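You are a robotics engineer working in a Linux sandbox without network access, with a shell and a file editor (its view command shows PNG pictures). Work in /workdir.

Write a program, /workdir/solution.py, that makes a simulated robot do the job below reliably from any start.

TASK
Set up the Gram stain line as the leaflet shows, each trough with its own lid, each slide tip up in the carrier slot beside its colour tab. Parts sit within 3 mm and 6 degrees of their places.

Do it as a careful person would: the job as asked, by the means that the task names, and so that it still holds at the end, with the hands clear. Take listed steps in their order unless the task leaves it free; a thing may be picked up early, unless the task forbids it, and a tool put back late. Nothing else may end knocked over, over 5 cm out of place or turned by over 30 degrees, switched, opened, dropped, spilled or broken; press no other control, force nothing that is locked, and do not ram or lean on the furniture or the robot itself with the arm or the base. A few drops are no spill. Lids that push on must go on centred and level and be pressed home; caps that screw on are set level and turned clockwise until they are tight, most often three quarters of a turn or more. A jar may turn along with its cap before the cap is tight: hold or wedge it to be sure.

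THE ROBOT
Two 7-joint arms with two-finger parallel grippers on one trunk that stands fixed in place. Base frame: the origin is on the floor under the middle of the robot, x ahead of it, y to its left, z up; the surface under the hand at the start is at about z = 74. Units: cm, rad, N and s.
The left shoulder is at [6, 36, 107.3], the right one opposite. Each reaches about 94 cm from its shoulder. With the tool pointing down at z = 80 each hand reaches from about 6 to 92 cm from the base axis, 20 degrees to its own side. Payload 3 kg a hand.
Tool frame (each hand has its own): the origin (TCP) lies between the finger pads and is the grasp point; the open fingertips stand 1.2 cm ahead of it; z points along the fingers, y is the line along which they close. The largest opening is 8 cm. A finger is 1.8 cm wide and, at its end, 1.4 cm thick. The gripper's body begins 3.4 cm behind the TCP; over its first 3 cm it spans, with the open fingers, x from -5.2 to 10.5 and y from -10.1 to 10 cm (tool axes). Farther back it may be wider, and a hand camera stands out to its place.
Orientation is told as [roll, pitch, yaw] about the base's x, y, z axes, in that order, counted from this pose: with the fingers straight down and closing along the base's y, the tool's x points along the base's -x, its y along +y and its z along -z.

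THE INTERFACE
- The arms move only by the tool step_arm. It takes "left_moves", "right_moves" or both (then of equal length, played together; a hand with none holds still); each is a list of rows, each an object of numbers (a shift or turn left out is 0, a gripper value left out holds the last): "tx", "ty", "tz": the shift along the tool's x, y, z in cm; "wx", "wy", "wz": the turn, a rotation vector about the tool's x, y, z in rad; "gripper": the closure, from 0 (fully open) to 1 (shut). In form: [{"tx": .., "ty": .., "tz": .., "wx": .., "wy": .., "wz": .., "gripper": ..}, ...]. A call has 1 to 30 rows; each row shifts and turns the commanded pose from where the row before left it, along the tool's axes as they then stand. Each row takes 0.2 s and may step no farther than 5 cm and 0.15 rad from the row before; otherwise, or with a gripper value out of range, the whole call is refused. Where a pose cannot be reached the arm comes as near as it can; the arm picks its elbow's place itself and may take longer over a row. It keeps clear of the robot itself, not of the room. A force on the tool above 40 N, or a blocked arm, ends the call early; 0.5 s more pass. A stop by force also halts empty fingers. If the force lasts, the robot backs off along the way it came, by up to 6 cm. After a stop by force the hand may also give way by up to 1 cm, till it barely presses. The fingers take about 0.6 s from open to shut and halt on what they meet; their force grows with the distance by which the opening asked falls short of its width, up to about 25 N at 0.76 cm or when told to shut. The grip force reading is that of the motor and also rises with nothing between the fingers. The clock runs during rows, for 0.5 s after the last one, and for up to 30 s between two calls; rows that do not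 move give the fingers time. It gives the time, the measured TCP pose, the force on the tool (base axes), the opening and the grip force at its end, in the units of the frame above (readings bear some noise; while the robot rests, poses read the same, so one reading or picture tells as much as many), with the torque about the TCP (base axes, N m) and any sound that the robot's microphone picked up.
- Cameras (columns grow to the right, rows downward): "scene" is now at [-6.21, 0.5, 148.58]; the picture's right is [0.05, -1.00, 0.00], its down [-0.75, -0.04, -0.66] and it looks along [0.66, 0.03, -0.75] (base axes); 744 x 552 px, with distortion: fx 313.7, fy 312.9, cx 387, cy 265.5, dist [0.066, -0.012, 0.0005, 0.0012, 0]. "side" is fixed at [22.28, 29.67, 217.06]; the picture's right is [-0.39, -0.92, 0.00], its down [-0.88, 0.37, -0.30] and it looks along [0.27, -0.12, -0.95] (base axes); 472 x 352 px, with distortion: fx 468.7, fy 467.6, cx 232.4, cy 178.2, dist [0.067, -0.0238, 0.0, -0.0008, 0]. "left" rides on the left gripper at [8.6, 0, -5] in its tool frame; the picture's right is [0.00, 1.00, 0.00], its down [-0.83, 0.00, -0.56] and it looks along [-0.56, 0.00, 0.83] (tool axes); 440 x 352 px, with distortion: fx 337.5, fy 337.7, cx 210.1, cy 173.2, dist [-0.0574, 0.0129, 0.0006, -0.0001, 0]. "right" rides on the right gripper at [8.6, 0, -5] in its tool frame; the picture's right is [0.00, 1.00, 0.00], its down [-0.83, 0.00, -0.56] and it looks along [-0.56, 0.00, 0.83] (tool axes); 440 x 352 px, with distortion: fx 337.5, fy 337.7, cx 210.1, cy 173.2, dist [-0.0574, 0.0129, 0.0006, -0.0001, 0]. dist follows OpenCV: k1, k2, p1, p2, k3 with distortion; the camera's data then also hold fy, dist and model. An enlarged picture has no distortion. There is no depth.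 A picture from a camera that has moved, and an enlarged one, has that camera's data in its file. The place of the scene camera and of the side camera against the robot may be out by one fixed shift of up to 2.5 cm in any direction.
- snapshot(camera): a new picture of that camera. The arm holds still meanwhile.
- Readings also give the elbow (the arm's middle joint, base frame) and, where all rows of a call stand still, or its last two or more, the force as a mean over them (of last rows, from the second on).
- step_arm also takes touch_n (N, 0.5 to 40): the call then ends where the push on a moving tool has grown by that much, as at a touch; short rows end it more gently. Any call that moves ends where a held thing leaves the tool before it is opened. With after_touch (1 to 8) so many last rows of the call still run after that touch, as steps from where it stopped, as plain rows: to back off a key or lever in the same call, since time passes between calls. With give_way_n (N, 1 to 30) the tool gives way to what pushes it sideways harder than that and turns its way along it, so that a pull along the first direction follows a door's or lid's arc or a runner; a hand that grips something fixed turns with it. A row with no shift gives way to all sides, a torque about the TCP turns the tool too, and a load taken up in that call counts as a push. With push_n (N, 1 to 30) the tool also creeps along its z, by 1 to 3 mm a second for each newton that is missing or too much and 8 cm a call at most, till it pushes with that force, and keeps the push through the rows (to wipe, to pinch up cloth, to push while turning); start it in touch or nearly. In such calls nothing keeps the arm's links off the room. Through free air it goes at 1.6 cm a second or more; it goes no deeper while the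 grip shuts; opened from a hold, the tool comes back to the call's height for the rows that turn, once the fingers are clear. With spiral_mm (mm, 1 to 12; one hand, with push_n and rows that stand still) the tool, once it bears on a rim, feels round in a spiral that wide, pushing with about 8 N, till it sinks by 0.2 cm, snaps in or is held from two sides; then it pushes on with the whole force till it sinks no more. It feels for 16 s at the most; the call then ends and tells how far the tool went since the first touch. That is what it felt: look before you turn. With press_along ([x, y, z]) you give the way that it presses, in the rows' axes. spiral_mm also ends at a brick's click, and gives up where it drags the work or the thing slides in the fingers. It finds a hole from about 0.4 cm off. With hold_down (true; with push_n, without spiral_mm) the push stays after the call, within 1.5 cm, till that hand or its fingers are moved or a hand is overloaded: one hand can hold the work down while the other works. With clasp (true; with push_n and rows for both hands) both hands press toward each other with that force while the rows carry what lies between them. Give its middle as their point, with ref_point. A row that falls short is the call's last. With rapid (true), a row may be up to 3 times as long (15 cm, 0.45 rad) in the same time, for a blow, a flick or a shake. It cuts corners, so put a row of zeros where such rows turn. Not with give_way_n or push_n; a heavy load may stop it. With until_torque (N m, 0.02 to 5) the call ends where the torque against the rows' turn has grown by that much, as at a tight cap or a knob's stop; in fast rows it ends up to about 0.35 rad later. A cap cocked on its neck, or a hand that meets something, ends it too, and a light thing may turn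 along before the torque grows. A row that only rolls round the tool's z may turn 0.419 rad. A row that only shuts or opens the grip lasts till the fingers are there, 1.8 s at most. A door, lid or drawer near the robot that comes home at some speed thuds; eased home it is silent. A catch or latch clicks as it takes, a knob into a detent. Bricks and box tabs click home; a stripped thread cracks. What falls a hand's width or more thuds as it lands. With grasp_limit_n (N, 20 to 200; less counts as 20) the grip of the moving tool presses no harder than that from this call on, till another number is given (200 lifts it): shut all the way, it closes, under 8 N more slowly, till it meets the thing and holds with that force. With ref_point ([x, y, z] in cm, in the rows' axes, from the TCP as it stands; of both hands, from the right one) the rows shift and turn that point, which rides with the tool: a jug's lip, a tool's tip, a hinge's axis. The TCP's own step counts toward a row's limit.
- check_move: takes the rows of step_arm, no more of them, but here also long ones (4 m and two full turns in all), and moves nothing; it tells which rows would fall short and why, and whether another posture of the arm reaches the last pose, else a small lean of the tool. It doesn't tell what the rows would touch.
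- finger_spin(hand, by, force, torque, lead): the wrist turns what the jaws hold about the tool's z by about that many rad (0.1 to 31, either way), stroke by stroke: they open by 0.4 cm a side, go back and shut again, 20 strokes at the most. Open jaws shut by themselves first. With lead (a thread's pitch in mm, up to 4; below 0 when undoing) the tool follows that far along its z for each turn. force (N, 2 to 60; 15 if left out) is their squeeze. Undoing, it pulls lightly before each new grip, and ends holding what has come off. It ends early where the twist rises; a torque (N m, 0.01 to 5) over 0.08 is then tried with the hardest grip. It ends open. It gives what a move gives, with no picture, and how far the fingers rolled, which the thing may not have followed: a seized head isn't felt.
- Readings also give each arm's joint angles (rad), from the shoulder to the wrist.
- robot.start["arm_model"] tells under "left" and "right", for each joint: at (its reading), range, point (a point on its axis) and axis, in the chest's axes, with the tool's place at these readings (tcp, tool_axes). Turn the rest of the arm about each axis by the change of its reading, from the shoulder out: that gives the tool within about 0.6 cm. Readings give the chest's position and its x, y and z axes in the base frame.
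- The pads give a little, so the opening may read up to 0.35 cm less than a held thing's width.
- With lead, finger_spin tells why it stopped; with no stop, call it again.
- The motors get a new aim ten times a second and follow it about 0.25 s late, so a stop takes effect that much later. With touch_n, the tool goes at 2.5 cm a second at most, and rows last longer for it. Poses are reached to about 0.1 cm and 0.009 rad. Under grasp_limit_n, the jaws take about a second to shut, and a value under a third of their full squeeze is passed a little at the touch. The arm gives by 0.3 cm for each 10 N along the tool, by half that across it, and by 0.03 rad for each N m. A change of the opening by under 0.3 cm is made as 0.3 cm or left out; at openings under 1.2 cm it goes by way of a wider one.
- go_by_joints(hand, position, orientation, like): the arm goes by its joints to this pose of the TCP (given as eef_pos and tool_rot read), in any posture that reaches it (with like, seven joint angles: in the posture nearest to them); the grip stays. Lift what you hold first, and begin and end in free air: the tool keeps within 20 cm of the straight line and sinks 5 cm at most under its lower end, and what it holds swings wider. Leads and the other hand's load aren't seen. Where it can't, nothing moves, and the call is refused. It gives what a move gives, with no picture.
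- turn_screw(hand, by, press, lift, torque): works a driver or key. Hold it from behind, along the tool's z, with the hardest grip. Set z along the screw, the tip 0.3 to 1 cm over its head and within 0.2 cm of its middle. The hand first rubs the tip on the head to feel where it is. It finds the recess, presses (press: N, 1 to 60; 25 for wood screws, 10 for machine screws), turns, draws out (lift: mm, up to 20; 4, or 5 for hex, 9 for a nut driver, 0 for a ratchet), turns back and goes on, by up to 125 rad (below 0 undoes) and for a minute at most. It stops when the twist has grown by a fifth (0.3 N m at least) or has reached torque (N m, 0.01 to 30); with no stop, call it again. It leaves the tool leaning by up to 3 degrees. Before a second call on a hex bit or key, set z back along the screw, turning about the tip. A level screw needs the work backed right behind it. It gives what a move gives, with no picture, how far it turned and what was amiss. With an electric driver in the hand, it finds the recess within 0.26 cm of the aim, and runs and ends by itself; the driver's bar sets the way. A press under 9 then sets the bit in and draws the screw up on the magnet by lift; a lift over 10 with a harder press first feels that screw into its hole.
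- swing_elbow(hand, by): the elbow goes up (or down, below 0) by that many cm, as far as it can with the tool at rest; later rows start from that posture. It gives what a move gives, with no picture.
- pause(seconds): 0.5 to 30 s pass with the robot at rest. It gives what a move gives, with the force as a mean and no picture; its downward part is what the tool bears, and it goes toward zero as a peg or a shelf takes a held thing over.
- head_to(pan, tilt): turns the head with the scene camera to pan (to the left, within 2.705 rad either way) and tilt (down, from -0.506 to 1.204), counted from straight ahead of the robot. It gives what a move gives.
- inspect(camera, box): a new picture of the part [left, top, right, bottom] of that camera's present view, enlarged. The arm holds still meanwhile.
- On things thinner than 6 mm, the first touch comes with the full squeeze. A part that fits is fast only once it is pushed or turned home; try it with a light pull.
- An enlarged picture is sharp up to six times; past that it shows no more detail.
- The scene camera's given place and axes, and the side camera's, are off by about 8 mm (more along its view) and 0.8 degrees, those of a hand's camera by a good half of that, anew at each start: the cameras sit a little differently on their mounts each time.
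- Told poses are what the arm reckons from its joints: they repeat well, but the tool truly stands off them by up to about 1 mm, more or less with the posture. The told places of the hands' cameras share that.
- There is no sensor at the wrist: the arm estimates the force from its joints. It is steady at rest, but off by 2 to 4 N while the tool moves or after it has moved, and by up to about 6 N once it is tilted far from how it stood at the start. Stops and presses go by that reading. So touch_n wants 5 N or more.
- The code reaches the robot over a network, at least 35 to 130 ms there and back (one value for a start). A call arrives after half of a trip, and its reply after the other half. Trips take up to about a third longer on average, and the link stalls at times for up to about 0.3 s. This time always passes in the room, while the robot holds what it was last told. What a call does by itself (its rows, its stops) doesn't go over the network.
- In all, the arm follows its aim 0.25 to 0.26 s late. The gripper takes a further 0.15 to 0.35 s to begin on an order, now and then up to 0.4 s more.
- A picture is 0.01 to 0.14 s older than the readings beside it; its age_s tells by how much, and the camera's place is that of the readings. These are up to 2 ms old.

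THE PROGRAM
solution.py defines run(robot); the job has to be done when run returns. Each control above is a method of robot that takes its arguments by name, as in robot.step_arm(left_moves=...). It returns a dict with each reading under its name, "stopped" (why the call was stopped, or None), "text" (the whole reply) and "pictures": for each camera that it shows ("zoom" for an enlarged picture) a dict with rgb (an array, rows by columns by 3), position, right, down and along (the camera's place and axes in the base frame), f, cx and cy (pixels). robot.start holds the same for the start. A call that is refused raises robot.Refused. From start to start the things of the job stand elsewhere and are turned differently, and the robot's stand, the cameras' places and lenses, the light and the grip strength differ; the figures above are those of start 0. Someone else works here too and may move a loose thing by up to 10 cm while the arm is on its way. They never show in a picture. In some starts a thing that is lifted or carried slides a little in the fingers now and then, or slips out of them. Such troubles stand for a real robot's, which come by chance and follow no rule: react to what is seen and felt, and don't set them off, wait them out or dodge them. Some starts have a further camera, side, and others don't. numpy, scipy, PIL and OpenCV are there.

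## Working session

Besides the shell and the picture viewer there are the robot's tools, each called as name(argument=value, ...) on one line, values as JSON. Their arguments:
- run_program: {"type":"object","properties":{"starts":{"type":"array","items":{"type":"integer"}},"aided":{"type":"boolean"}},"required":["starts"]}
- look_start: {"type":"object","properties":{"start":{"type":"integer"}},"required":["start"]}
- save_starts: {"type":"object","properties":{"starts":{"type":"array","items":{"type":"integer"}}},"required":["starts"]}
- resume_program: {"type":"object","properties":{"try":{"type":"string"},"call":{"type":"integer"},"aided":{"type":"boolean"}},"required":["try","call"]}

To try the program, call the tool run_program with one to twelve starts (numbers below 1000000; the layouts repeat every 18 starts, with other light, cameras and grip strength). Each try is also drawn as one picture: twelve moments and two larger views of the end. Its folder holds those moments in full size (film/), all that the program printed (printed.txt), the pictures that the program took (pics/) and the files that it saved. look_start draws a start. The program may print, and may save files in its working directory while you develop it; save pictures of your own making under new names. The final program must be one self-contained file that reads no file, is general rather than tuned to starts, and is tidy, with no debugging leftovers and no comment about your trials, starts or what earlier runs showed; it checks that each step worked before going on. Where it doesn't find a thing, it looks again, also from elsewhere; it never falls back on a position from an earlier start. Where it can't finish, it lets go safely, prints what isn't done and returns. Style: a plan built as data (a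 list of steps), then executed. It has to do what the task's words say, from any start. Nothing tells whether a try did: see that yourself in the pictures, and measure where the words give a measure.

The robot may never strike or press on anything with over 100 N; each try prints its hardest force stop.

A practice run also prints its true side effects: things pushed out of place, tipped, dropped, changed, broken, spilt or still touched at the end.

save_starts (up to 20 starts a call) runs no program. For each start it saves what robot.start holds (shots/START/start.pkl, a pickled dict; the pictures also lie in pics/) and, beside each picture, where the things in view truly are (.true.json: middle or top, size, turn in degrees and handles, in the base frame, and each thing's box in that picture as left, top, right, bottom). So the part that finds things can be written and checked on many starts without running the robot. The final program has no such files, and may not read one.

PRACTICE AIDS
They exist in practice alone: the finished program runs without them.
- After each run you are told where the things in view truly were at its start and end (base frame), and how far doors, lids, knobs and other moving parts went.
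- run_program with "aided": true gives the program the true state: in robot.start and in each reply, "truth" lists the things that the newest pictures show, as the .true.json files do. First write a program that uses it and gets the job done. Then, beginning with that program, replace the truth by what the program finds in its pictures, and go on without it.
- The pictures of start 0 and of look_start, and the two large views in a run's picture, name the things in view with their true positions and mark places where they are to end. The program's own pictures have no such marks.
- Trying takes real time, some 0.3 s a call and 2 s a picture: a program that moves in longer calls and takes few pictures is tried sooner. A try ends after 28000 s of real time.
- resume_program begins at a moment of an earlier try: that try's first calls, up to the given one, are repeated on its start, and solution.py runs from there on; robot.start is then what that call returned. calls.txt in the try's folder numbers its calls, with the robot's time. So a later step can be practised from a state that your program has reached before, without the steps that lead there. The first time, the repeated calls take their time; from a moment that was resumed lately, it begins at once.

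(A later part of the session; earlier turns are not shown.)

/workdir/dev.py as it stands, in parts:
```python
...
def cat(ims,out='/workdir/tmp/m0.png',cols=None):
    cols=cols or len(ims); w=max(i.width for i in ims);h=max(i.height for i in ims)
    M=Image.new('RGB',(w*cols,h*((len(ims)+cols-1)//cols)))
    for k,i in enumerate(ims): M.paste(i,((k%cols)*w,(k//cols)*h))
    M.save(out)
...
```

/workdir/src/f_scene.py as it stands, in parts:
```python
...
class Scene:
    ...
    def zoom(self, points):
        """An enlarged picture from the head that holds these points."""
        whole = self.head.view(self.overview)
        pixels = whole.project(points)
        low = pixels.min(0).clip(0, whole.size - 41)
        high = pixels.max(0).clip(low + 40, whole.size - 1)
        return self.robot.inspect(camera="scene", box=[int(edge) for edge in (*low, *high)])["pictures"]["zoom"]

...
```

run_program(starts=[3,4,5,6,7,8,9,10,11,12,13,14], aided=true)

```text
start 3: the program ran to its end; ended at 728 s after 380 calls; force stops 0; side effects: none; picture: runs/010_start3/film.png
truly, at the start (base frame, cm): purple stain trough middle [67.3, -43.8, 77.0], turned -139.0 degrees; purple trough lid middle [73.4, 23.8, 75.3], turned 180.0 degrees; brown stain trough middle [43.8, 20.3, 77.0], turned -86.0 degrees; brown trough lid middle [51.6, -45.8, 75.3], turned -142.0 degrees; white stain trough middle [64.8, -31.1, 77.0], turned -88.0 degrees; white trough lid middle [61.6, 18.9, 75.3], turned -83.0 degrees; red stain trough middle [53.3, 31.4, 77.0], turned -34.0 degrees; red trough lid middle [50.8, -29.9, 75.3], turned -82.0 degrees; drip pan middle [39.6, 6.8, 75.1], turned -1.0 degrees; slide carrier middle [40.9, -18.1, 75.7], turned -33.0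 degrees; green-tipped slide middle [67.6, -8.8, 78.6], turned -90.0 degrees; pink-tipped slide middle [67.5, 8.0, 78.6], turned -90.0 degrees; blue-tipped slide middle [67.6, -20.0, 78.6], turned -90.0 degrees; yellow-tipped slide middle [67.3, -3.2, 78.6], turned -90.0 degrees; orange-tipped slide middle [67.5, 2.4, 78.6], turned -90.0 degrees; white-tipped slide middle [67.3, -14.4, 78.6], turned -90.0 degrees
truly, at the end (base frame, cm): purple stain trough middle [55.2, 10.3, 77.5], turned -90.0 degrees; purple trough lid middle [55.2, 10.3, 81.1], turned -90.0 degrees; brown stain trough middle [55.2, 2.8, 77.5], turned -90.0 degrees; brown trough lid middle [55.1, 2.8, 81.1], turned -90.0 degrees; white stain trough middle [55.3, -4.9, 77.5], turned -89.0 degrees; white trough lid middle [55.3, -4.9, 81.1], turned -90.0 degrees; red stain trough middle [55.2, -12.5, 77.5], turned 90.0 degrees; red trough lid middle [55.1, -12.5, 81.1], turned -90.0 degrees; drip pan middle [55.1, -20.1, 75.6], turned -90.0 degrees; slide carrier middle [55.0, -20.1, 76.6], turned -90.0 degrees; green-tipped slide middle [51.3, -20.1, 79.1], turned -90.0 degrees; pink-tipped slide middle [52.8, -20.2, 79.1], turned -90.0 degrees; blue-tipped slide middle [54.2, -20.2, 79.1], turned -90.0 degrees; yellow-tipped slide middle [55.7, -20.1, 79.1], turned -90.0 degrees; orange-tipped slide middle [57.2, -20.2, 79.1], turned -90.0 degrees; white-tipped slide middle [58.8, -20.2, 79.1], turned -90.0 degrees
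white lid: it slipped out of the left hand
white lid: it is not seen in the hand
teal drip pan: it is not seen in the hand
teal drip pan: it is not seen in the hand
teal drip pan: it is not seen in the hand
The stain line is set up.
clock 727.8 real 1102 calls 380

start 4: the program ran to its end; ended at 573 s after 318 calls; force stops 0; side effects: none; picture: runs/010_start4/film.png
truly, at the start (base frame, cm): purple stain trough middle [69.7, -44.6, 77.0], turned -105.0 degrees; purple trough lid middle [60.8, 35.0, 75.3], turned 14.0 degrees; brown stain trough middle [48.2, 17.7, 77.0], turned -27.0 degrees; brown trough lid middle [52.2, -42.5, 75.3], turned -94.0 degrees; white stain trough middle [68.2, -33.0, 77.0], turned -91.0 degrees; white trough lid middle [69.5, 18.4, 75.3], turned -86.0 degrees; red stain trough middle [48.0, 31.2, 77.0], turned -179.0 degrees; red trough lid middle [52.0, -32.7, 75.3], turned -95.0 degrees; drip pan middle [46.1, 3.1, 75.1], turned 104.0 degrees; slide carrier middle [47.0, -22.4, 75.7], turned -5.0 degrees; green-tipped slide middle [72.6, -8.8, 78.6], turned -90.0 degrees; pink-tipped slide middle [72.5, 8.0, 78.6], turned -90.0 degrees; blue-tipped slide middle [72.6, -20.0, 78.6], turned -90.0 degrees; yellow-tipped slide middle [72.3, -3.2, 78.6], turned -90.0 degrees; orange-tipped slide middle [72.5, 2.4, 78.6], turned -90.0 degrees; white-tipped slide middle [72.3, -14.4, 78.6], turned -90.0 degrees
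truly, at the end (base frame, cm): purple stain trough middle [60.2, 10.4, 77.5], turned -90.0 degrees; purple trough lid middle [60.2, 10.4, 81.1], turned 90.0 degrees; brown stain trough middle [60.2, 2.7, 77.5], turned -90.0 degrees; brown trough lid middle [60.3, 2.7, 81.1], turned -90.0 degrees; white stain trough middle [60.3, -4.9, 77.5], turned -90.0 degrees; white trough lid middle [60.2, -4.8, 81.1], turned -90.0 degrees; red stain trough middle [60.2, -12.5, 77.5], turned -90.0 degrees; red trough lid middle [60.2, -12.5, 81.1], turned -90.0 degrees; drip pan middle [60.3, -20.0, 75.6], turned 90.0 degrees; slide carrier middle [60.3, -20.1, 76.6], turned -90.0 degrees; green-tipped slide middle [56.5, -20.2, 79.1], turned -90.0 degrees; pink-tipped slide middle [58.1, -20.1, 79.1], turned -90.0 degrees; blue-tipped slide middle [59.7, -20.1, 79.1], turned -90.0 degrees; yellow-tipped slide middle [61.1, -20.1, 79.1], turned -90.0 degrees; orange-tipped slide middle [62.6, -20.1, 79.1], turned -90.0 degrees; white-tipped slide middle [64.1, -20.2, 79.1], turned -90.0 degrees
brown trough: the hand met something on its way down
black carrier: it is not where it was
black carrier: it is not where it was
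The stain line is set up.
clock 573.2 real 832 calls 318

start 5: the program ran to its end; ended at 444 s after 267 calls; force stops 0; side effects: none; picture: runs/010_start5/film.png
truly, at the start (base frame, cm): purple stain trough middle [75.6, -47.7, 77.0], turned -104.0 degrees; purple trough lid middle [81.9, 39.9, 75.3], turned -57.0 degrees; brown stain trough middle [54.2, 24.9, 77.0], turned 51.0 degrees; brown trough lid middle [57.5, -47.9, 75.3], turned -1.0 degrees; white stain trough middle [71.5, -36.1, 77.0], turned -77.0 degrees; white trough lid middle [72.5, 20.6, 75.3], turned -103.0 degrees; red stain trough middle [56.5, 42.3, 77.0], turned -35.0 degrees; red trough lid middle [51.2, -33.3, 75.3], turned -159.0 degrees; drip pan middle [50.9, 10.4, 75.1], turned 15.0 degrees; slide carrier middle [51.9, -7.6, 75.7], turned 1.0 degrees; green-tipped slide middle [77.6, -8.8, 78.6], turned -90.0 degrees; pink-tipped slide middle [77.5, 8.0, 78.6], turned -90.0 degrees; blue-tipped slide middle [77.6, -20.0, 78.6], turned -90.0 degrees; yellow-tipped slide middle [77.3, -3.2, 78.6], turned -90.0 degrees; orange-tipped slide middle [77.5, 2.4, 78.6], turned -90.0 degrees; white-tipped slide middle [77.3, -14.4, 78.6], turned -90.0 degrees
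truly, at the end (base frame, cm): purple stain trough middle [65.2, 10.3, 77.5], turned -90.0 degrees; purple trough lid middle [81.9, 39.9, 75.3], turned -57.0 degrees; brown stain trough middle [65.2, 2.7, 77.5], turned 90.0 degrees; brown trough lid middle [65.2, 2.8, 81.1], turned -90.0 degrees; white stain trough middle [65.3, -4.9, 77.5], turned -90.0 degrees; white trough lid middle [65.3, -4.9, 81.1], turned -90.0 degrees; red stain trough middle [56.5, 42.3, 77.0], turned -35.0 degrees; red trough lid middle [51.2, -33.3, 75.3], turned -159.0 degrees; drip pan middle [65.1, -20.1, 75.6], turned 90.0 degrees; slide carrier middle [65.0, -20.1, 76.6], turned -90.0 degrees; green-tipped slide middle [61.3, -20.2, 79.1], turned -89.0 degrees; pink-tipped slide middle [62.7, -20.2, 79.1], turned -90.0 degrees; blue-tipped slide middle [64.2, -20.2, 79.1], turned -90.0 degrees; yellow-tipped slide middle [65.7, -20.2, 79.1], turned -90.0 degrees; orange-tipped slide middle [67.2, -20.1, 79.1], turned -90.0 degrees; white-tipped slide middle [68.7, -20.2, 79.1], turned -89.0 degrees
red trough: it was not found
purple lid: it was not found
Not done: red trough, purple lid, red lid
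clock 443.8 real 669 calls 267

start 6: the program ran to its end; ended at 596 s after 313 calls; force stops 0; side effects: none; picture: runs/010_start6/film.png
truly, at the start (base frame, cm): purple stain trough middle [78.1, -32.7, 77.0], turned 65.0 degrees; purple trough lid middle [84.1, 47.6, 75.3], turned 116.0 degrees; brown stain trough middle [59.0, 34.4, 77.0], turned -82.0 degrees; brown trough lid middle [62.3, -28.6, 75.3], turned -87.0 degrees; white stain trough middle [76.9, -21.2, 77.0], turned -74.0 degrees; white trough lid middle [81.4, 34.5, 75.3], turned 33.0 degrees; red stain trough middle [60.5, 45.8, 77.0], turned -180.0 degrees; red trough lid middle [58.8, -19.0, 75.3], turned -118.0 degrees; drip pan middle [54.2, 14.7, 75.1], turned 0.0 degrees; slide carrier middle [55.7, -3.5, 75.7], turned 7.0 degrees; green-tipped slide middle [82.5, 6.2, 78.6], turned -90.0 degrees; pink-tipped slide middle [82.5, 23.0, 78.6], turned -90.0 degrees; blue-tipped slide middle [82.5, -5.0, 78.6], turned -90.0 degrees; yellow-tipped slide middle [82.2, 11.8, 78.6], turned -90.0 degrees; orange-tipped slide middle [82.5, 17.4, 78.6], turned -90.0 degrees; white-tipped slide middle [82.3, 0.6, 78.6], turned -90.0 degrees
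truly, at the end (base frame, cm): purple stain trough middle [78.1, -32.7, 77.0], turned 65.0 degrees; purple trough lid middle [84.1, 47.6, 75.3], turned 116.0 degrees; brown stain trough middle [70.1, 17.7, 77.5], turned -90.0 degrees; brown trough lid middle [70.1, 17.7, 81.1], turned -90.0 degrees; white stain trough middle [70.1, 10.1, 77.5], turned -90.0 degrees; white trough lid middle [70.1, 10.1, 81.1], turned 90.0 degrees; red stain trough middle [70.2, 2.6, 77.5], turned -90.0 degrees; red trough lid middle [70.2, 2.5, 81.1], turned -90.0 degrees; drip pan middle [70.1, -5.1, 75.6], turned 90.0 degrees; slide carrier middle [70.0, -5.2, 76.6], turned -90.0 degrees; green-tipped slide middle [66.2, -5.2, 79.1], turned -91.0 degrees; pink-tipped slide middle [67.8, -5.3, 79.1], turned -90.0 degrees; blue-tipped slide middle [69.4, -5.2, 79.1], turned -90.0 degrees; yellow-tipped slide middle [70.8, -5.2, 79.1], turned -90.0 degrees; orange-tipped slide middle [72.4, -5.2, 79.1], turned -90.0 degrees; white-tipped slide middle [73.9, -5.3, 79.1], turned -90.0 degrees
purple trough: it was not found
teal drip pan: it is not seen in the hand
teal drip pan: it is not seen in the hand
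teal drip pan: the fingers did not close on it
Not done: purple trough, purple lid
clock 595.5 real 833 calls 313

start 7: the program ran to its end; ended at 480 s after 259 calls; force stops 0; side effects: none; picture: runs/010_start7/film.png
truly, at the start (base frame, cm): purple stain trough middle [65.0, -38.9, 77.0], turned 120.0 degrees; purple trough lid middle [51.6, 42.8, 75.3], turned -7.0 degrees; brown stain trough middle [47.2, 29.6, 77.0], turned -82.0 degrees; brown trough lid middle [42.0, -39.9, 75.3], turned 136.0 degrees; white stain trough middle [57.6, -23.7, 77.0], turned -96.0 degrees; white trough lid middle [60.5, 29.5, 75.3], turned 62.0 degrees; red stain trough middle [37.1, 43.2, 77.0], turned -88.0 degrees; red trough lid middle [38.4, -25.9, 75.3], turned 156.0 degrees; drip pan middle [37.0, 6.4, 75.1], turned 176.0 degrees; slide carrier middle [36.3, -12.6, 75.7], turned 70.0 degrees; green-tipped slide middle [62.5, 1.2, 78.6], turned -90.0 degrees; pink-tipped slide middle [62.5, 18.0, 78.6], turned -90.0 degrees; blue-tipped slide middle [62.6, -10.0, 78.6], turned -90.0 degrees; yellow-tipped slide middle [62.2, 6.8, 78.6], turned -90.0 degrees; orange-tipped slide middle [62.5, 12.4, 78.6], turned -90.0 degrees; white-tipped slide middle [62.3, -4.4, 78.6], turned -90.0 degrees
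truly, at the end (base frame, cm): purple stain trough middle [50.2, 20.3, 77.5], turned 90.0 degrees; purple trough lid middle [50.2, 20.4, 81.1], turned 90.0 degrees; brown stain trough middle [50.2, 12.7, 77.5], turned -90.0 degrees; brown trough lid middle [50.2, 12.7, 81.1], turned 90.0 degrees; white stain trough middle [50.2, 5.2, 77.5], turned -90.0 degrees; white trough lid middle [50.2, 5.2, 81.1], turned 90.0 degrees; red stain trough middle [50.1, -2.5, 77.5], turned -90.0 degrees; red trough lid middle [50.2, -2.5, 81.1], turned -90.0 degrees; drip pan middle [50.3, -10.0, 75.6], turned 90.0 degrees; slide carrier middle [41.6, -11.1, 77.4], turned 71.0 degrees; green-tipped slide middle [62.5, 1.2, 78.6], turned -90.0 degrees; pink-tipped slide middle [62.5, 18.0, 78.6], turned -90.0 degrees; blue-tipped slide middle [62.6, -10.0, 78.6], turned -90.0 degrees; yellow-tipped slide middle [62.2, 6.8, 78.6], turned -90.0 degrees; orange-tipped slide middle [62.5, 12.4, 78.6], turned -90.0 degrees; white-tipped slide middle [62.3, -4.4, 78.6], turned -90.0 degrees
red lid: it slipped out of the left hand
teal drip pan: it is not seen in the hand
black carrier: it is not seen in the hand
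black carrier: it is not where it was
black carrier: it slipped out of the left hand
black carrier: it was not found
Not done: black carrier, white slide, orange slide, yellow slide, blue slide, pink slide, green slide
clock 479.6 real 704 calls 259

start 8: the program ran to its end; ended at 451 s after 252 calls; force stops 0; side effects: none; picture: runs/010_start8/film.png
truly, at the start (base frame, cm): purple stain trough middle [50.4, -41.2, 77.0], turned -45.0 degrees; purple trough lid middle [58.2, 39.2, 75.3], turned 50.0 degrees; brown stain trough middle [28.6, 28.8, 77.0], turned 32.0 degrees; brown trough lid middle [37.1, -41.1, 75.3], turned -5.0 degrees; white stain trough middle [47.4, -28.8, 77.0], turned -98.0 degrees; white trough lid middle [48.8, 27.9, 75.3], turned -105.0 degrees; red stain trough middle [30.6, 39.7, 77.0], turned -80.0 degrees; red trough lid middle [27.8, -28.9, 75.3], turned 124.0 degrees; drip pan middle [25.7, -1.2, 75.1], turned -51.0 degrees; slide carrier middle [27.1, -13.8, 75.7], turned 10.0 degrees; green-tipped slide middle [52.5, -3.8, 78.6], turned -90.0 degrees; pink-tipped slide middle [52.5, 13.0, 78.6], turned -90.0 degrees; blue-tipped slide middle [52.5, -15.0, 78.6], turned -90.0 degrees; yellow-tipped slide middle [52.3, 1.8, 78.6], turned -90.0 degrees; orange-tipped slide middle [52.5, 7.4, 78.6], turned -90.0 degrees; white-tipped slide middle [52.3, -9.4, 78.6], turned -90.0 degrees
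truly, at the end (base frame, cm): purple stain trough middle [40.2, 15.3, 77.5], turned -89.0 degrees; purple trough lid middle [40.1, 15.2, 81.1], turned 91.0 degrees; brown stain trough middle [40.2, 7.7, 77.5], turned -89.0 degrees; brown trough lid middle [40.2, 7.7, 81.1], turned -90.0 degrees; white stain trough middle [40.1, 0.2, 77.5], turned -90.0 degrees; white trough lid middle [40.1, 0.2, 81.1], turned -90.0 degrees; red stain trough middle [40.2, -7.5, 77.5], turned -90.0 degrees; red trough lid middle [40.1, -7.6, 81.1], turned -90.0 degrees; drip pan middle [25.6, -1.0, 75.1], turned -49.0 degrees; slide carrier middle [27.1, -13.8, 75.7], turned 10.0 degrees; green-tipped slide middle [52.5, -3.8, 78.6], turned -90.0 degrees; pink-tipped slide middle [52.5, 13.0, 78.6], turned -90.0 degrees; blue-tipped slide middle [52.5, -15.0, 78.6], turned -90.0 degrees; yellow-tipped slide middle [52.3, 1.8, 78.6], turned -90.0 degrees; orange-tipped slide middle [52.5, 7.4, 78.6], turned -90.0 degrees; white-tipped slide middle [52.3, -9.4, 78.6], turned -90.0 degrees
teal drip pan: it is not seen in the hand
teal drip pan: it is not where it was
teal drip pan: it is not seen in the hand
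teal drip pan: it is not where it was
teal drip pan: it is not seen in the hand
Not done: teal drip pan, black carrier, white slide, orange slide, yellow slide, blue slide, pink slide, green slide
clock 451.3 real 699 calls 252

start 9: the program ran to its end; ended at 654 s after 348 calls; force stops 0; side effects: none; picture: runs/010_start9/film.png
truly, at the start (base frame, cm): purple stain trough middle [68.6, -29.0, 77.0], turned -65.0 degrees; purple trough lid middle [60.0, 49.5, 75.3], turned -80.0 degrees; brown stain trough middle [47.6, 34.9, 77.0], turned -91.0 degrees; brown trough lid middle [51.3, -25.6, 75.3], turned 50.0 degrees; white stain trough middle [71.1, -16.3, 77.0], turned -20.0 degrees; white trough lid middle [75.2, 34.6, 75.3], turned -84.0 degrees; red stain trough middle [47.0, 46.1, 77.0], turned -30.0 degrees; red trough lid middle [50.8, -15.9, 75.3], turned 95.0 degrees; drip pan middle [46.0, 22.5, 75.1], turned -121.0 degrees; slide carrier middle [48.2, -0.3, 75.7], turned -17.0 degrees; green-tipped slide middle [72.5, 6.2, 78.6], turned -90.0 degrees; pink-tipped slide middle [72.5, 23.0, 78.6], turned -90.0 degrees; blue-tipped slide middle [72.5, -5.0, 78.6], turned -90.0 degrees; yellow-tipped slide middle [72.2, 11.8, 78.6], turned -90.0 degrees; orange-tipped slide middle [72.5, 17.4, 78.6], turned -90.0 degrees; white-tipped slide middle [72.3, 0.6, 78.6], turned -90.0 degrees
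truly, at the end (base frame, cm): purple stain trough middle [60.2, 25.4, 77.5], turned -90.0 degrees; purple trough lid middle [60.2, 25.3, 81.1], turned -90.0 degrees; brown stain trough middle [60.1, 17.7, 77.5], turned -90.0 degrees; brown trough lid middle [60.1, 17.7, 81.1], turned 90.0 degrees; white stain trough middle [60.3, 10.1, 77.5], turned -90.0 degrees; white trough lid middle [60.2, 10.1, 81.1], turned -90.0 degrees; red stain trough middle [60.2, 2.5, 77.5], turned 90.0 degrees; red trough lid middle [60.2, 2.5, 81.1], turned 90.0 degrees; drip pan middle [60.2, -5.1, 75.6], turned -90.0 degrees; slide carrier middle [60.2, -5.2, 76.6], turned -91.0 degrees; green-tipped slide middle [56.4, -5.1, 79.1], turned -91.0 degrees; pink-tipped slide middle [57.9, -5.1, 79.1], turned -91.0 degrees; blue-tipped slide middle [59.4, -5.1, 79.1], turned -91.0 degrees; yellow-tipped slide middle [60.9, -5.2, 79.1], turned -91.0 degrees; orange-tipped slide middle [62.4, -5.2, 79.1], turned -91.0 degrees; white-tipped slide middle [64.0, -5.3, 79.1], turned -91.0 degrees
red trough: the fingers did not close on it
teal drip pan: it is not seen in the hand
teal drip pan: it is not seen in the hand
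teal drip pan: it slipped out of the right hand
The stain line is set up.
clock 654.4 real 934 calls 348

start 10: the program ran to its end; ended at 657 s after 364 calls; force stops 0; side effects: none; picture: runs/010_start10/film.png
truly, at the start (base frame, cm): purple stain trough middle [61.0, -47.0, 77.0], turned -117.0 degrees; purple trough lid middle [67.9, 34.7, 75.3], turned 155.0 degrees; brown stain trough middle [50.5, 22.8, 77.0], turned -89.0 degrees; brown trough lid middle [49.3, -45.2, 75.3], turned 167.0 degrees; white stain trough middle [70.7, -33.4, 77.0], turned 12.0 degrees; white trough lid middle [78.2, 16.6, 75.3], turned -94.0 degrees; red stain trough middle [54.2, 41.2, 77.0], turned -138.0 degrees; red trough lid middle [49.7, -28.8, 75.3], turned 47.0 degrees; drip pan middle [47.5, 4.0, 75.1], turned -18.0 degrees; slide carrier middle [47.7, -15.2, 75.7], turned -177.0 degrees; green-tipped slide middle [72.5, -8.8, 78.6], turned -90.0 degrees; pink-tipped slide middle [72.5, 8.0, 78.6], turned -90.0 degrees; blue-tipped slide middle [72.5, -20.0, 78.6], turned -90.0 degrees; yellow-tipped slide middle [72.3, -3.2, 78.6], turned -90.0 degrees; orange-tipped slide middle [72.5, 2.4, 78.6], turned -90.0 degrees; white-tipped slide middle [72.3, -14.4, 78.6], turned -90.0 degrees
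truly, at the end (base frame, cm): purple stain trough middle [60.2, 10.3, 77.5], turned -90.0 degrees; purple trough lid middle [60.2, 10.3, 81.1], turned -90.0 degrees; brown stain trough middle [52.2, 28.0, 76.4], turned -123.0 degrees; brown trough lid middle [49.3, -45.2, 75.3], turned 167.0 degrees; white stain trough middle [60.2, -4.9, 77.5], turned -90.0 degrees; white trough lid middle [60.2, -4.9, 81.1], turned -90.0 degrees; red stain trough middle [60.2, -12.5, 77.5], turned -90.0 degrees; red trough lid middle [60.3, -12.6, 81.1], turned 90.0 degrees; drip pan middle [60.2, -20.0, 75.6], turned -90.0 degrees; slide carrier middle [60.2, -20.1, 76.6], turned 90.0 degrees; green-tipped slide middle [56.5, -20.1, 79.1], turned -90.0 degrees; pink-tipped slide middle [58.0, -20.1, 79.1], turned -90.0 degrees; blue-tipped slide middle [59.5, -20.1, 79.1], turned -90.0 degrees; yellow-tipped slide middle [60.9, -20.1, 79.1], turned -90.0 degrees; orange-tipped slide middle [62.4, -20.1, 79.1], turned -90.0 degrees; white-tipped slide middle [63.9, -20.1, 79.1], turned -90.0 degrees
brown trough: it slipped out of the left hand
brown trough: it is not where it was
brown trough: it is not where it was
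brown trough: it is not where it was
white trough: the fingers did not close on it
purple lid: the left arm was stopped or fell short (None)
purple lid: it slipped out of the left hand
teal drip pan: it is not seen in the hand
Not done: brown trough, brown lid
clock 656.6 real 957 calls 364

start 11: the program ran to its end; ended at 685 s after 366 calls; force stops 0; side effects: none; picture: runs/010_start11/film.png
truly, at the start (base frame, cm): purple stain trough middle [70.9, -35.1, 77.0], turned 98.0 degrees; purple trough lid middle [79.9, 32.5, 75.3], turned -50.0 degrees; brown stain trough middle [52.0, 26.5, 77.0], turned -89.0 degrees; brown trough lid middle [54.0, -36.2, 75.3], turned -55.0 degrees; white stain trough middle [69.5, -25.5, 77.0], turned 121.0 degrees; white trough lid middle [65.7, 27.3, 75.3], turned -109.0 degrees; red stain trough middle [52.2, 37.2, 77.0], turned 45.0 degrees; red trough lid middle [48.3, -24.0, 75.3], turned -106.0 degrees; drip pan middle [46.0, 15.8, 75.1], turned 163.0 degrees; slide carrier middle [45.9, -4.4, 75.7], turned 163.0 degrees; green-tipped slide middle [72.5, -3.8, 78.6], turned -90.0 degrees; pink-tipped slide middle [72.5, 13.0, 78.6], turned -90.0 degrees; blue-tipped slide middle [72.6, -15.0, 78.6], turned -90.0 degrees; yellow-tipped slide middle [72.3, 1.8, 78.6], turned -90.0 degrees; orange-tipped slide middle [72.5, 7.4, 78.6], turned -90.0 degrees; white-tipped slide middle [72.3, -9.4, 78.6], turned -90.0 degrees
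truly, at the end (base frame, cm): purple stain trough middle [60.2, 15.4, 77.5], turned 90.0 degrees; purple trough lid middle [60.2, 15.3, 81.1], turned -90.0 degrees; brown stain trough middle [60.2, 7.8, 77.5], turned -90.0 degrees; brown trough lid middle [60.2, 7.7, 81.1], turned -90.0 degrees; white stain trough middle [60.2, 0.1, 77.5], turned 90.0 degrees; white trough lid middle [60.2, 0.0, 81.1], turned -90.0 degrees; red stain trough middle [60.2, -7.5, 77.5], turned 90.0 degrees; red trough lid middle [60.2, -7.5, 81.1], turned -90.0 degrees; drip pan middle [60.1, -15.0, 75.6], turned 90.0 degrees; slide carrier middle [60.0, -15.2, 76.6], turned 90.0 degrees; green-tipped slide middle [56.2, -15.2, 79.1], turned -90.0 degrees; pink-tipped slide middle [57.7, -15.1, 79.1], turned -90.0 degrees; blue-tipped slide middle [59.2, -15.2, 79.1], turned -90.0 degrees; yellow-tipped slide middle [60.7, -15.2, 79.1], turned -90.0 degrees; orange-tipped slide middle [62.2, -15.2, 79.1], turned -90.0 degrees; white-tipped slide middle [63.7, -15.2, 79.1], turned -90.0 degrees
purple trough: the fingers did not close on it
white lid: the left arm was stopped or fell short (None)
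white lid: it was not found
teal drip pan: it is not seen in the hand
teal drip pan: it is not where it was
Not done: white lid
clock 684.7 real 1036 calls 366

start 12: the program ran to its end; ended at 12 s after 11 calls; force stops 0; side effects: none; picture: runs/010_start12/film.png
truly, at the start (base frame, cm): purple stain trough middle [68.6, -50.7, 77.0], turned 3.0 degrees; purple trough lid middle [78.1, 32.2, 75.3], turned 60.0 degrees; brown stain trough middle [49.7, 19.4, 77.0], turned 98.0 degrees; brown trough lid middle [51.5, -52.2, 75.3], turned -140.0 degrees; white stain trough middle [65.6, -34.7, 77.0], turned 38.0 degrees; white trough lid middle [69.3, 17.9, 75.3], turned 60.0 degrees; red stain trough middle [52.3, 36.6, 77.0], turned 158.0 degrees; red trough lid middle [52.2, -33.1, 75.3], turned 81.0 degrees; drip pan middle [47.8, 1.1, 75.1], turned 165.0 degrees; slide carrier middle [44.2, -13.5, 75.7], turned 0.0 degrees; green-tipped slide middle [72.6, -8.8, 78.6], turned -90.0 degrees; pink-tipped slide middle [72.5, 8.0, 78.6], turned -90.0 degrees; blue-tipped slide middle [72.6, -20.0, 78.6], turned -90.0 degrees; yellow-tipped slide middle [72.3, -3.2, 78.6], turned -90.0 degrees; orange-tipped slide middle [72.5, 2.4, 78.6], turned -90.0 degrees; white-tipped slide middle [72.3, -14.4, 78.6], turned -90.0 degrees
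truly, at the end (base frame, cm): purple stain trough middle [68.6, -50.7, 77.0], turned 3.0 degrees; purple trough lid middle [78.1, 32.2, 75.3], turned 60.0 degrees; brown stain trough middle [49.7, 19.4, 77.0], turned 98.0 degrees; brown trough lid middle [51.5, -52.2, 75.3], turned -140.0 degrees; white stain trough middle [65.6, -34.7, 77.0], turned 38.0 degrees; white trough lid middle [69.3, 17.9, 75.3], turned 60.0 degrees; red stain trough middle [52.3, 36.6, 77.0], turned 158.0 degrees; red trough lid middle [52.2, -33.1, 75.3], turned 81.0 degrees; drip pan middle [47.8, 1.1, 75.1], turned 165.0 degrees; slide carrier middle [44.2, -13.5, 75.7], turned 0.0 degrees; green-tipped slide middle [72.6, -8.8, 78.6], turned -90.0 degrees; pink-tipped slide middle [72.5, 8.0, 78.6], turned -90.0 degrees; blue-tipped slide middle [72.6, -20.0, 78.6], turned -90.0 degrees; yellow-tipped slide middle [72.3, -3.2, 78.6], turned -90.0 degrees; orange-tipped slide middle [72.5, 2.4, 78.6], turned -90.0 degrees; white-tipped slide middle [72.3, -14.4, 78.6], turned -90.0 degrees
Traceback (most recent call last):
  File "solution.py", line 1316, in run
    try: _run(_Proxy(robot))
         ~~~~^^^^^^^^^^^^^^^
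  File "solution.py", line 1246, in run
    job.execute()
    ~~~~~~~~~~~^^
  File "solution.py", line 1236, in execute
    self.prepare()
    ~~~~~~~~~~~~^^
  File "solution.py", line 975, in prepare
    self.find_rack()
    ~~~~~~~~~~~~~~^^
  File "solution.py", line 1303, in g
    t = _tm.process_time(); r = f(self, *a, **k)
                                ~^^^^^^^^^^^^^^^
  File "solution.py", line 869, in find_rack
    raise Trouble("the rack was not found")
<run_path>.Trouble: the rack was not found

clock 11.2 real 21 calls 11

start 13: the program ran to its end; ended at 514 s after 294 calls; force stops 0; side effects: none; picture: runs/010_start13/film.png
truly, at the start (base frame, cm): purple stain trough middle [77.4, -46.1, 77.0], turned 130.0 degrees; purple trough lid middle [77.0, 30.7, 75.3], turned -158.0 degrees; brown stain trough middle [53.2, 23.5, 77.0], turned 114.0 degrees; brown trough lid middle [63.5, -39.0, 75.3], turned -172.0 degrees; white stain trough middle [76.2, -31.6, 77.0], turned -30.0 degrees; white trough lid middle [76.2, 19.1, 75.3], turned 73.0 degrees; red stain trough middle [56.2, 40.1, 77.0], turned -107.0 degrees; red trough lid middle [50.8, -28.5, 75.3], turned -131.0 degrees; drip pan middle [50.6, 10.5, 75.1], turned 82.0 degrees; slide carrier middle [50.9, -5.1, 75.7], turned 159.0 degrees; green-tipped slide middle [77.5, -8.8, 78.6], turned -90.0 degrees; pink-tipped slide middle [77.5, 8.0, 78.6], turned -90.0 degrees; blue-tipped slide middle [77.5, -20.0, 78.6], turned -90.0 degrees; yellow-tipped slide middle [77.3, -3.2, 78.6], turned -90.0 degrees; orange-tipped slide middle [77.5, 2.4, 78.6], turned -90.0 degrees; white-tipped slide middle [77.3, -14.4, 78.6], turned -90.0 degrees
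truly, at the end (base frame, cm): purple stain trough middle [65.1, 10.3, 77.5], turned 90.0 degrees; purple trough lid middle [65.2, 10.3, 81.1], turned -89.0 degrees; brown stain trough middle [65.1, 2.7, 77.5], turned 90.0 degrees; brown trough lid middle [65.1, 2.7, 81.1], turned 90.0 degrees; white stain trough middle [65.1, -4.8, 77.5], turned -90.0 degrees; white trough lid middle [65.1, -4.8, 81.1], turned 90.0 degrees; red stain trough middle [65.1, -12.5, 77.5], turned -90.0 degrees; red trough lid middle [65.2, -12.5, 81.1], turned -90.0 degrees; drip pan middle [65.2, -20.1, 75.6], turned 90.0 degrees; slide carrier middle [65.2, -20.0, 76.6], turned 90.0 degrees; green-tipped slide middle [61.5, -19.9, 79.1], turned -90.0 degrees; pink-tipped slide middle [62.9, -20.0, 79.1], turned -90.0 degrees; blue-tipped slide middle [64.4, -20.0, 79.1], turned -90.0 degrees; yellow-tipped slide middle [66.0, -19.9, 79.1], turned -90.0 degrees; orange-tipped slide middle [67.4, -19.9, 79.1], turned -90.0 degrees; white-tipped slide middle [68.9, -19.9, 79.1], turned -90.0 degrees
The stain line is set up.
clock 514.0 real 760 calls 294

start 14: the program ran to its end; ended at 524 s after 262 calls; force stops 0; side effects: none; picture: runs/010_start14/film.png
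truly, at the start (base frame, cm): purple stain trough middle [67.8, -34.9, 77.0], turned -55.0 degrees; purple trough lid middle [72.6, 51.6, 75.3], turned 76.0 degrees; brown stain trough middle [51.0, 35.3, 77.0], turned -101.0 degrees; brown trough lid middle [52.0, -28.9, 75.3], turned -79.0 degrees; white stain trough middle [66.6, -17.2, 77.0], turned -80.0 degrees; white trough lid middle [66.5, 36.4, 75.3], turned 73.0 degrees; red stain trough middle [53.5, 50.7, 77.0], turned -96.0 degrees; red trough lid middle [45.6, -16.3, 75.3], turned 169.0 degrees; drip pan middle [45.9, 23.1, 75.1], turned -174.0 degrees; slide carrier middle [45.9, 2.5, 75.7], turned -60.0 degrees; green-tipped slide middle [72.5, 6.2, 78.6], turned -90.0 degrees; pink-tipped slide middle [72.5, 23.0, 78.6], turned -90.0 degrees; blue-tipped slide middle [72.5, -5.0, 78.6], turned -90.0 degrees; yellow-tipped slide middle [72.2, 11.8, 78.6], turned -90.0 degrees; orange-tipped slide middle [72.5, 17.4, 78.6], turned -90.0 degrees; white-tipped slide middle [72.3, 0.6, 78.6], turned -90.0 degrees
truly, at the end (base frame, cm): purple stain trough middle [60.1, 25.3, 77.5], turned -90.0 degrees; purple trough lid middle [60.2, 25.3, 81.1], turned 90.0 degrees; brown stain trough middle [60.2, 17.8, 77.5], turned -90.0 degrees; brown trough lid middle [60.1, 17.7, 81.1], turned -90.0 degrees; white stain trough middle [67.6, -11.3, 77.5], turned -5.0 degrees; white trough lid middle [66.5, 36.4, 75.3], turned 73.0 degrees; red stain trough middle [60.2, 2.5, 77.5], turned -90.0 degrees; red trough lid middle [60.2, 2.5, 81.1], turned 90.0 degrees; drip pan middle [46.0, 22.8, 75.1], turned -175.0 degrees; slide carrier middle [45.9, 2.5, 75.7], turned -60.0 degrees; green-tipped slide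 middle [72.5, 6.2, 78.6], turned -90.0 degrees; pink-tipped slide middle [72.5, 23.0, 78.6], turned -90.0 degrees; blue-tipped slide middle [72.5, -5.0, 78.6], turned -90.0 degrees; yellow-tipped slide middle [72.2, 11.8, 78.6], turned -90.0 degrees; orange-tipped slide middle [72.5, 17.4, 78.6], turned -90.0 degrees; white-tipped slide middle [72.3, 0.6, 78.6], turned -90.0 degrees
white trough: it slipped out of the right hand
white trough: it was not found
red trough: the fingers did not close on it
purple lid: it slipped out of the left hand
teal drip pan: it is not seen in the hand
teal drip pan: it is not seen in the hand
teal drip pan: it is not seen in the hand
teal drip pan: it is not seen in the hand
teal drip pan: it is not seen in the hand
Not done: white trough, white lid, teal drip pan, black carrier, white slide, orange slide, yellow slide, blue slide, pink slide, green slide
clock 524.4 real 758 calls 262
```

```bash
cd /workdir && cat ov.py | head -40 && cat tmp/ev.py && cat runs/010_start12/log.txt | head -20; ls runs/010_start12 runs/010_start12/ov runs/010_start12/pics
```

```text
import sys,glob
from dev import *
run=glob.glob(f'/workdir/runs/{sys.argv[1]}*')[0]; sc=float(sys.argv[2]); fs=[]
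for a in sys.argv[3:]: fs+=sorted(glob.glob(f'{run}/ov/{int(a):03d}_*'))[-1:]
ims=[Image.open(f) for f in fs]; ims=[i.resize((int(440*sc),int(i.height*440*sc/i.width)),Image.BICUBIC) for i in ims]
cat(ims,cols=min(len(ims),int(1400/(440*sc))))
"""offline evaluation of the hand-camera measurements of an aided run"""
from tmp.replay import *
import re
setup(globals())
TN=lambda p:{'trough':p.step.colour+' stain trough','lid':p.step.colour+' trough lid','drip pan':'drip pan','carrier':'slide carrier','slide':p.step.colour+'-tipped slide'}[p.step.kind]
def centre(p,pl): return apply(pl,(p.shape.lows.min(0)+p.shape.highs.max(0))/2*[0,0,1])
def prepared(run):
    r=Replay(run); j=Job(r); f=f'/workdir/tmp/prep_{run}.pkl'
    if os.path.exists(f):
        d=pickle.load(open(f,'rb')); j.rack,j.stand,j.leaflet=d['rack'],d['stand'],d['leaflet']; j.overview=d['ov']
        for c,(a,b) in zip((j.hands[0].camera,j.hands[1].camera,j.head),d['cams']): c.correction,c.bench_colour=a,b
        j.parts={(s.kind,s.colour):Part(s) for s in make_plan([k[1] for k in d['parts'] if k[0]=='slide'])}
        for k,p in j.parts.items(): p.place=d['parts'][k]
        r.n=d['n']
    else:
        for h in j.hands: h.raise_elbow=lambda:None; h.move=lambda *a,**k:None
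        j.prepare()
        pickle.dump(dict(n=r.n,ov=j.overview,rack=j.rack,stand=j.stand,leaflet=j.leaflet,cams=[(c.correction,c.bench_colour) for c in(j.hands[0].camera,j.hands[1].camera,j.head)],parts={k:p.place for k,p in j.parts.items()}),open(f,'wb'))
    return r,j
def cases(run):
    """yields job, hand, part, stage, call number, truth"""
    r,j=prepared(run); log=open(glob.glob(f'/workdir/runs/{run}*/log.txt')[0]).read().split('\n')
    names={p.name:p for p in j.parts.values()}; n=0; owner={}
    for l in log:
        m=re.match(r'\s*[\d.]+ +#(\d+)',l)
        if m: n=int(m.group(1))
        m=re.match(r"\s*[\d.]+ choose (.+?) \('",l)
        if m: owner[n+.5]=names[m.group(1)]
    part=None; stage=None; op={'left':8,'right':8}
    for k in range(r.n+1,len(r.R)):
        name,kw,rep=r.R[k]
        if name=='check_move':
            for o in sorted(owner):
                if o<k: part=owner.pop(o); stage='hover'
        if name=='step_arm':
            for h in j.hands: h.read(rep)
            if 'grasp_limit_n' in kw: stage='grip'
            elif stage=='hold' and any('gripper' in row for v in kw.values() if isinstance(v,list) for row in v if isinstance(row,dict)): stage='seat'
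        if name=='snapshot' and part is not None and kw['camera']!='scene':
            r.n=k-1; t=[t for t in rep.get('truth',[]) if t['name']==TN(part)]
            yield j,j.hands[kw['camera']=='right'],part,stage,k,(t[0] if t else None)
            if stage=='grip': stage='hold'
def evaluate(run,only='',show=(),scale=1,quiet=False):
    ims=[]; line=''; shares=[]
    global track
    t0=track
    def spy(view,shape,*a,**k):
        r=t0(view,shape,*a,**k); spy.last=(view,shape,r[0]); shares.append(r[1]); return r
    track=spy
    for j,hand,part,stage,k,t in cases(run):
        if only not in part.name:
            if stage=='seat': part.place,part.seated=j.goal(part),True
            continue
        shares.clear(); extra=''
        if stage=='hover':
            if line and not quiet: print(line)
            line='%-13s %s'%(part.name,hand.name[0]); hand.load=None
        try:
            if stage=='hover':
                if t and not part.is_slide and (part.place is None or np.linalg.norm(centre(part,part.place)-t['centre'])>1): part.place=flat(*t['centre'][:2],j.level(),np.radians(t['yaw']+90))
                pl=part.place=j.measure(j.look(hand),part,part.place,2.5)
            elif stage=='grip': j.take_up(hand,part); pl=hand.origin
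            elif stage=='hold':
                if hand.load is None: continue
                v=j.check_hold(hand); pl=hand.aim@hand.held
                if np.linalg.norm(pl[:2,3]-j.goal(part)[:2,3])<1 and pl[2,3]-j.goal(part)[2,3]<part.kind.entry+1.2: extra=' d%s'%np.round((j.drift(v,part)@j.goal(part)-j.goal(part))[:3,3],2)
            else:
                hand.load=None; j.inspect_seat(j.look(hand),part); pl=spy.last[2]; extra=' '+str(part.seated)
            e=centre(part,pl)-t['centre'] if t else np.zeros(3)
            line+='\n      %s%d %.2f %.2f %.2f t%.0f/%s s%.2f%s'%(stage[:2],k,*e,np.degrees(tilt_of(pl)),t and t.get('tilt'),shares[0] if stage=='grip' else shares[-1],extra)
        except Trouble as tr: line+='\n      %s%d TROUBLE %s'%(stage,k,tr)
        if k in show: ims.append(draw(spy.last[0],[spy.last[1:]],scale,flip=True))
    if not quiet: print(line)
    track=t0
    if ims: cat(ims,cols=min(len(ims),3//scale if scale<2 else 2))
if __name__=='__main__':
    import io,contextlib
    b=io.StringIO()
    try:
      with contextlib.redirect_stdout(b): evaluate(sys.argv[1],sys.argv[2] if len(sys.argv)>2 else '',[int(a) for a in sys.argv[4:]],int(sys.argv[3]) if len(sys.argv)>3 else 1)
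    finally: print(b.getvalue().replace('\n      ',' | ').replace('0.','.').replace('  ',' '))
  3.4   #1 l 14  [31.93, 49.97, 103.97] [0.002, 0.002, 0.0] F [-1.4, 1.2, 2.1] o 8.01   
  4.6   #2 swing [-11.8, 33.42, 134.6] [-0.255, -0.829, -0.234, 2.855, -0.195, 1.11, -0.326]
  6.5   #3 r 7  [31.98, -50.01, 103.97] [0.0, 0.0, 0.0] F [-0.4, 0.9, 0.6] o 8.01   
  6.5     settle black [61.24 -5.08 74.50|0.000 0.000 0.002] 0.42
  8.7     settle black [62.03 -5.77 74.50|0.000 0.000 -0.001] 0.44
 11.2     settle black [61.00 -4.08 74.50|0.000 0.000 0.001] 0.42
 11.2 Traceback (most recent call last):
  File "solution.py", line 1316, in run
    try: _run(_Proxy(robot))
         ~~~~^^^^^^^^^^^^^^^
  File "solution.py", line 1246, in run
    job.execute()
    ~~~~~~~~~~~^^
  File "solution.py", line 1236, in execute
    self.prepare()
    ~~~~~~~~~~~~^^
  File "solution.py", line 975, in prepare
    self.find_rack()
    ~~~~~~~~~~~~~~^^
  File "solution.py", line 1303, in g
runs/010_start12:
calls.txt
film
film.png
log.txt
ov
pics
printed.txt
rec.pk
solution.py

runs/010_start12/ov:
005_001_settle.jpg
008_002_settle.jpg
011_003_settle.jpg

runs/010_start12/pics:
000_left.json
000_left.png
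000_right.json
000_right.png
000_scene.json
000_scene.png
000_side.json
000_side.png
005_scene.json
005_scene.png
006_zoom.json
006_zoom.png
008_scene.json
008_scene.png
009_zoom.json
009_zoom.png
011_scene.json
011_scene.png
012_zoom.json
012_zoom.png
```

```bash
cd /workdir && cat dev.py tmp/replay.py; for s in 5 6; do grep -A10 -m1 survey runs/010_start$s/log.txt; done
```

```text
"""offline helpers"""
import glob,pickle,json,os,sys,time
import numpy as np
from PIL import Image, ImageDraw
def source(parts=None):
    return ''.join(open(f).read() for f in sorted(glob.glob('/workdir/src/*.py')) if parts is None or os.path.basename(f)[0] in parts)
def draw(view,items,scale=2,gain=1.0,flip=False,crop=None):
    """items: (shape, place[, colour])"""
    g=draw.ns
    im=np.clip(view.rgb*150,0,255); im=(255*(im/255)**(1/gain)).astype(np.uint8)
    I=Image.fromarray(im).resize((im.shape[1]*scale,im.shape[0]*scale),Image.BICUBIC); d=ImageDraw.Draw(I)
    for it in items:
        line=g['outline'](view,it[0],it[1])
        if len(line.points)==0: continue
        px=(view.project(g['apply'](it[1],line.points))+0.5)*scale-0.5
        for u,v in px: d.ellipse([u-.8,v-.8,u+.8,v+.8],fill=it[2] if len(it)>2 else (0,255,0))
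    if crop: I=I.crop([c*scale for c in crop])
    return I.rotate(180) if flip else I
def cat(ims,out='/workdir/tmp/m0.png',cols=None):
    cols=cols or len(ims); w=max(i.width for i in ims);h=max(i.height for i in ims)
    M=Image.new('RGB',(w*cols,h*((len(ims)+cols-1)//cols)))
    for k,i in enumerate(ims): M.paste(i,((k%cols)*w,(k//cols)*h))
    M.save(out)
def load(run,n): return pickle.load(open(glob.glob(f'/workdir/runs/{run}*/{n}.pkl')[0],'rb'))
def setup(ns,parts=None):
    exec(compile(source(parts),'src','exec'),ns); draw.ns=ns
np.set_printoptions(precision=3,suppress=True,linewidth=160)
def fitdims(ns,views,build,d0,dsig,locate,xsig,reaches,x0=None,verbose=True):
    """joint fit of dims and pose parameters; locate(x,view)->(camera,place)"""
    outline,find_edges,inv=ns['outline'],ns['find_edges'],ns['inv']
    d=np.array(d0,float); x=np.zeros(len(xsig)) if x0 is None else np.array(x0,float); dsig=np.array(dsig,float); xsig=np.array(xsig,float)
    fd=np.flatnonzero(dsig); fx=np.flatnonzero(xsig)
    for reach in reaches:
        sh=build(d); shs=[build(d+1e-6*np.eye(len(d))[k]) for k in fd]
        J=[];r=[];w=[];per=[]
        for v in views:
            cam,pl=locate(x,v); v.pose=cam
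            line=outline(v,sh,pl); seen=inv(cam)@pl
            if len(line.points)==0: continue
            found,n,wt=find_edges(v,line,seen,reach)
            res=lambda P,s: ((v.project(P,s)-found)*n).sum(1)
            r0=res(line.points,seen); cols=[]
            for s2 in shs:
                l2=outline(v,s2,pl)
                cols.append((res(l2.points,seen)-r0)/1e-6 if len(l2.points)==len(r0) else 0*r0)
            for k in fx:
                c2,p2=locate(x+1e-6*np.eye(len(x))[k],v); cols.append((res(line.points,inv(c2)@p2)-r0)/1e-6)
            Jv=np.column_stack(cols); Jv[np.abs(Jv)>3000]=0
            J.append(Jv); r.append(r0); w.append(wt); per.append((np.median(np.abs(r0[wt>0.3])) if (wt>0.3).any() else 9))
        J=np.vstack(J); r=np.concatenate(r); w=np.concatenate(w)
        st=1/np.r_[dsig[fd],xsig[fx]]**2; cur=np.r_[(d-d0)[fd],x[fx]]; dl=np.zeros(len(st))
        for sc in (.5*reach,.35*reach,.25*reach,.25*reach):
            W=w/(1+((r+J@dl)/sc)**2); H=(J.T*W)@J+np.diag(st)
            dl=-np.linalg.solve(H,(J.T*W)@r+st*cur)
        d[fd]+=dl[:len(fd)]; x[fx]+=dl[len(fd):]
    if verbose: print('dims',d,'\n sd ',np.sqrt(np.diag(np.linalg.inv(H)))[:len(fd)],'\n x',x,'\n med',np.array(per))
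    for v in views: v.pose=locate(x,v)[0]
    return d,x
def truth(s):
    T={}
    for f in glob.glob(f'/workdir/shots/{s}/pics/*.true.json'):
        for t in json.load(open(f))['things']: T[t['name']]=t
    return T
def start(s): return pickle.load(open(f'/workdir/shots/{s}/start.pkl','rb'))
def rec(run):
    f=open(glob.glob(f'/workdir/runs/{run}*/rec.pk')[0],'rb'); out=[('start',{},pickle.load(f))]
    while True:
        try: out.append(pickle.load(f))
        except EOFError: return out
"""replays the recorded calls of a run while they match in kind"""
from dev import *
class Replay:
    class Refused(Exception): pass
    def __init__(s,run,upto=None):
        s.R=rec(run); s.start=s.R[0][2]; s.n=0
    def __getattr__(s,name):
        def call(**kw):
            for k in range(s.n+1,len(s.R)):
                if s.R[k][0]==name: s.n=k; return s.R[k][2]
            raise EOFError
        return call
 63.3 survey 
        purple trough [75.57 -47.78 73.96|0.000 0.000 2.900] False
        brown trough [54.25 24.75 73.96|0.000 0.000 2.447] False
        white trough [71.47 -36.18 73.96|0.000 0.000 0.229] False
        red trough None True
        purple lid None True
        brown lid [57.54 -48.00 73.96|0.000 0.000 1.558] False
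        white lid [72.59 20.50 73.96|0.000 0.000 2.920] False
        red lid [51.34 -33.44 73.96|0.000 0.000 1.931] False
        teal drip pan [50.92 10.25 73.96|0.000 0.000 1.842] False
        black carrier [51.92 -7.70 73.96|0.000 0.000 1.592] False (10.7s)
 60.3 survey 
        purple trough None True
        brown trough [59.21 34.34 74.01|0.000 0.000 0.137] False
        white trough [77.01 -21.18 74.01|0.000 0.000 0.271] False
        red trough [60.61 45.77 74.01|0.000 0.000 1.578] False
        purple lid [84.16 47.56 74.01|0.000 0.000 0.455] False
        brown lid [62.48 -28.59 74.01|0.000 0.000 0.059] False
        white lid [81.44 34.45 74.01|0.000 0.000 2.140] False
        red lid [58.90 -18.89 74.01|0.000 0.000 2.655] False
        teal drip pan [54.36 14.68 74.01|0.000 0.000 1.582] False
        black carrier [55.84 -3.52 74.01|0.000 0.000 1.692] False (12.4s)
```

```bash
cd /workdir && cat > tmp/a1.py <<'E'
from dev import *
ims=[Image.open('runs/010_start12/ov/005_001_settle.jpg')]
import glob
for s in (5,6):
    fs=sorted(glob.glob(f'runs/010_start{s}/pics/*zoom.png')); print(fs[:10])
    ims.append(Image.open(fs[4 if s==5 else 6]))
print([i.size for i in ims])
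cat([i.resize((660,int(i.height*660/i.width))) for i in ims],cols=2)
E
./py tmp/a1.py
```

```text
['runs/010_start5/pics/005_zoom.png', 'runs/010_start5/pics/008_zoom.png', 'runs/010_start5/pics/011_zoom.png', 'runs/010_start5/pics/058_zoom.png', 'runs/010_start5/pics/059_zoom.png', 'runs/010_start5/pics/060_zoom.png', 'runs/010_start5/pics/061_zoom.png', 'runs/010_start5/pics/062_zoom.png', 'runs/010_start5/pics/063_zoom.png', 'runs/010_start5/pics/134_zoom.png']
['runs/010_start6/pics/005_zoom.png', 'runs/010_start6/pics/008_zoom.png', 'runs/010_start6/pics/051_zoom.png', 'runs/010_start6/pics/052_zoom.png', 'runs/010_start6/pics/053_zoom.png', 'runs/010_start6/pics/054_zoom.png', 'runs/010_start6/pics/055_zoom.png', 'runs/010_start6/pics/056_zoom.png', 'runs/010_start6/pics/057_zoom.png', 'runs/010_start6/pics/059_zoom.png']
[(744, 552), (744, 552), (744, 552)]
```

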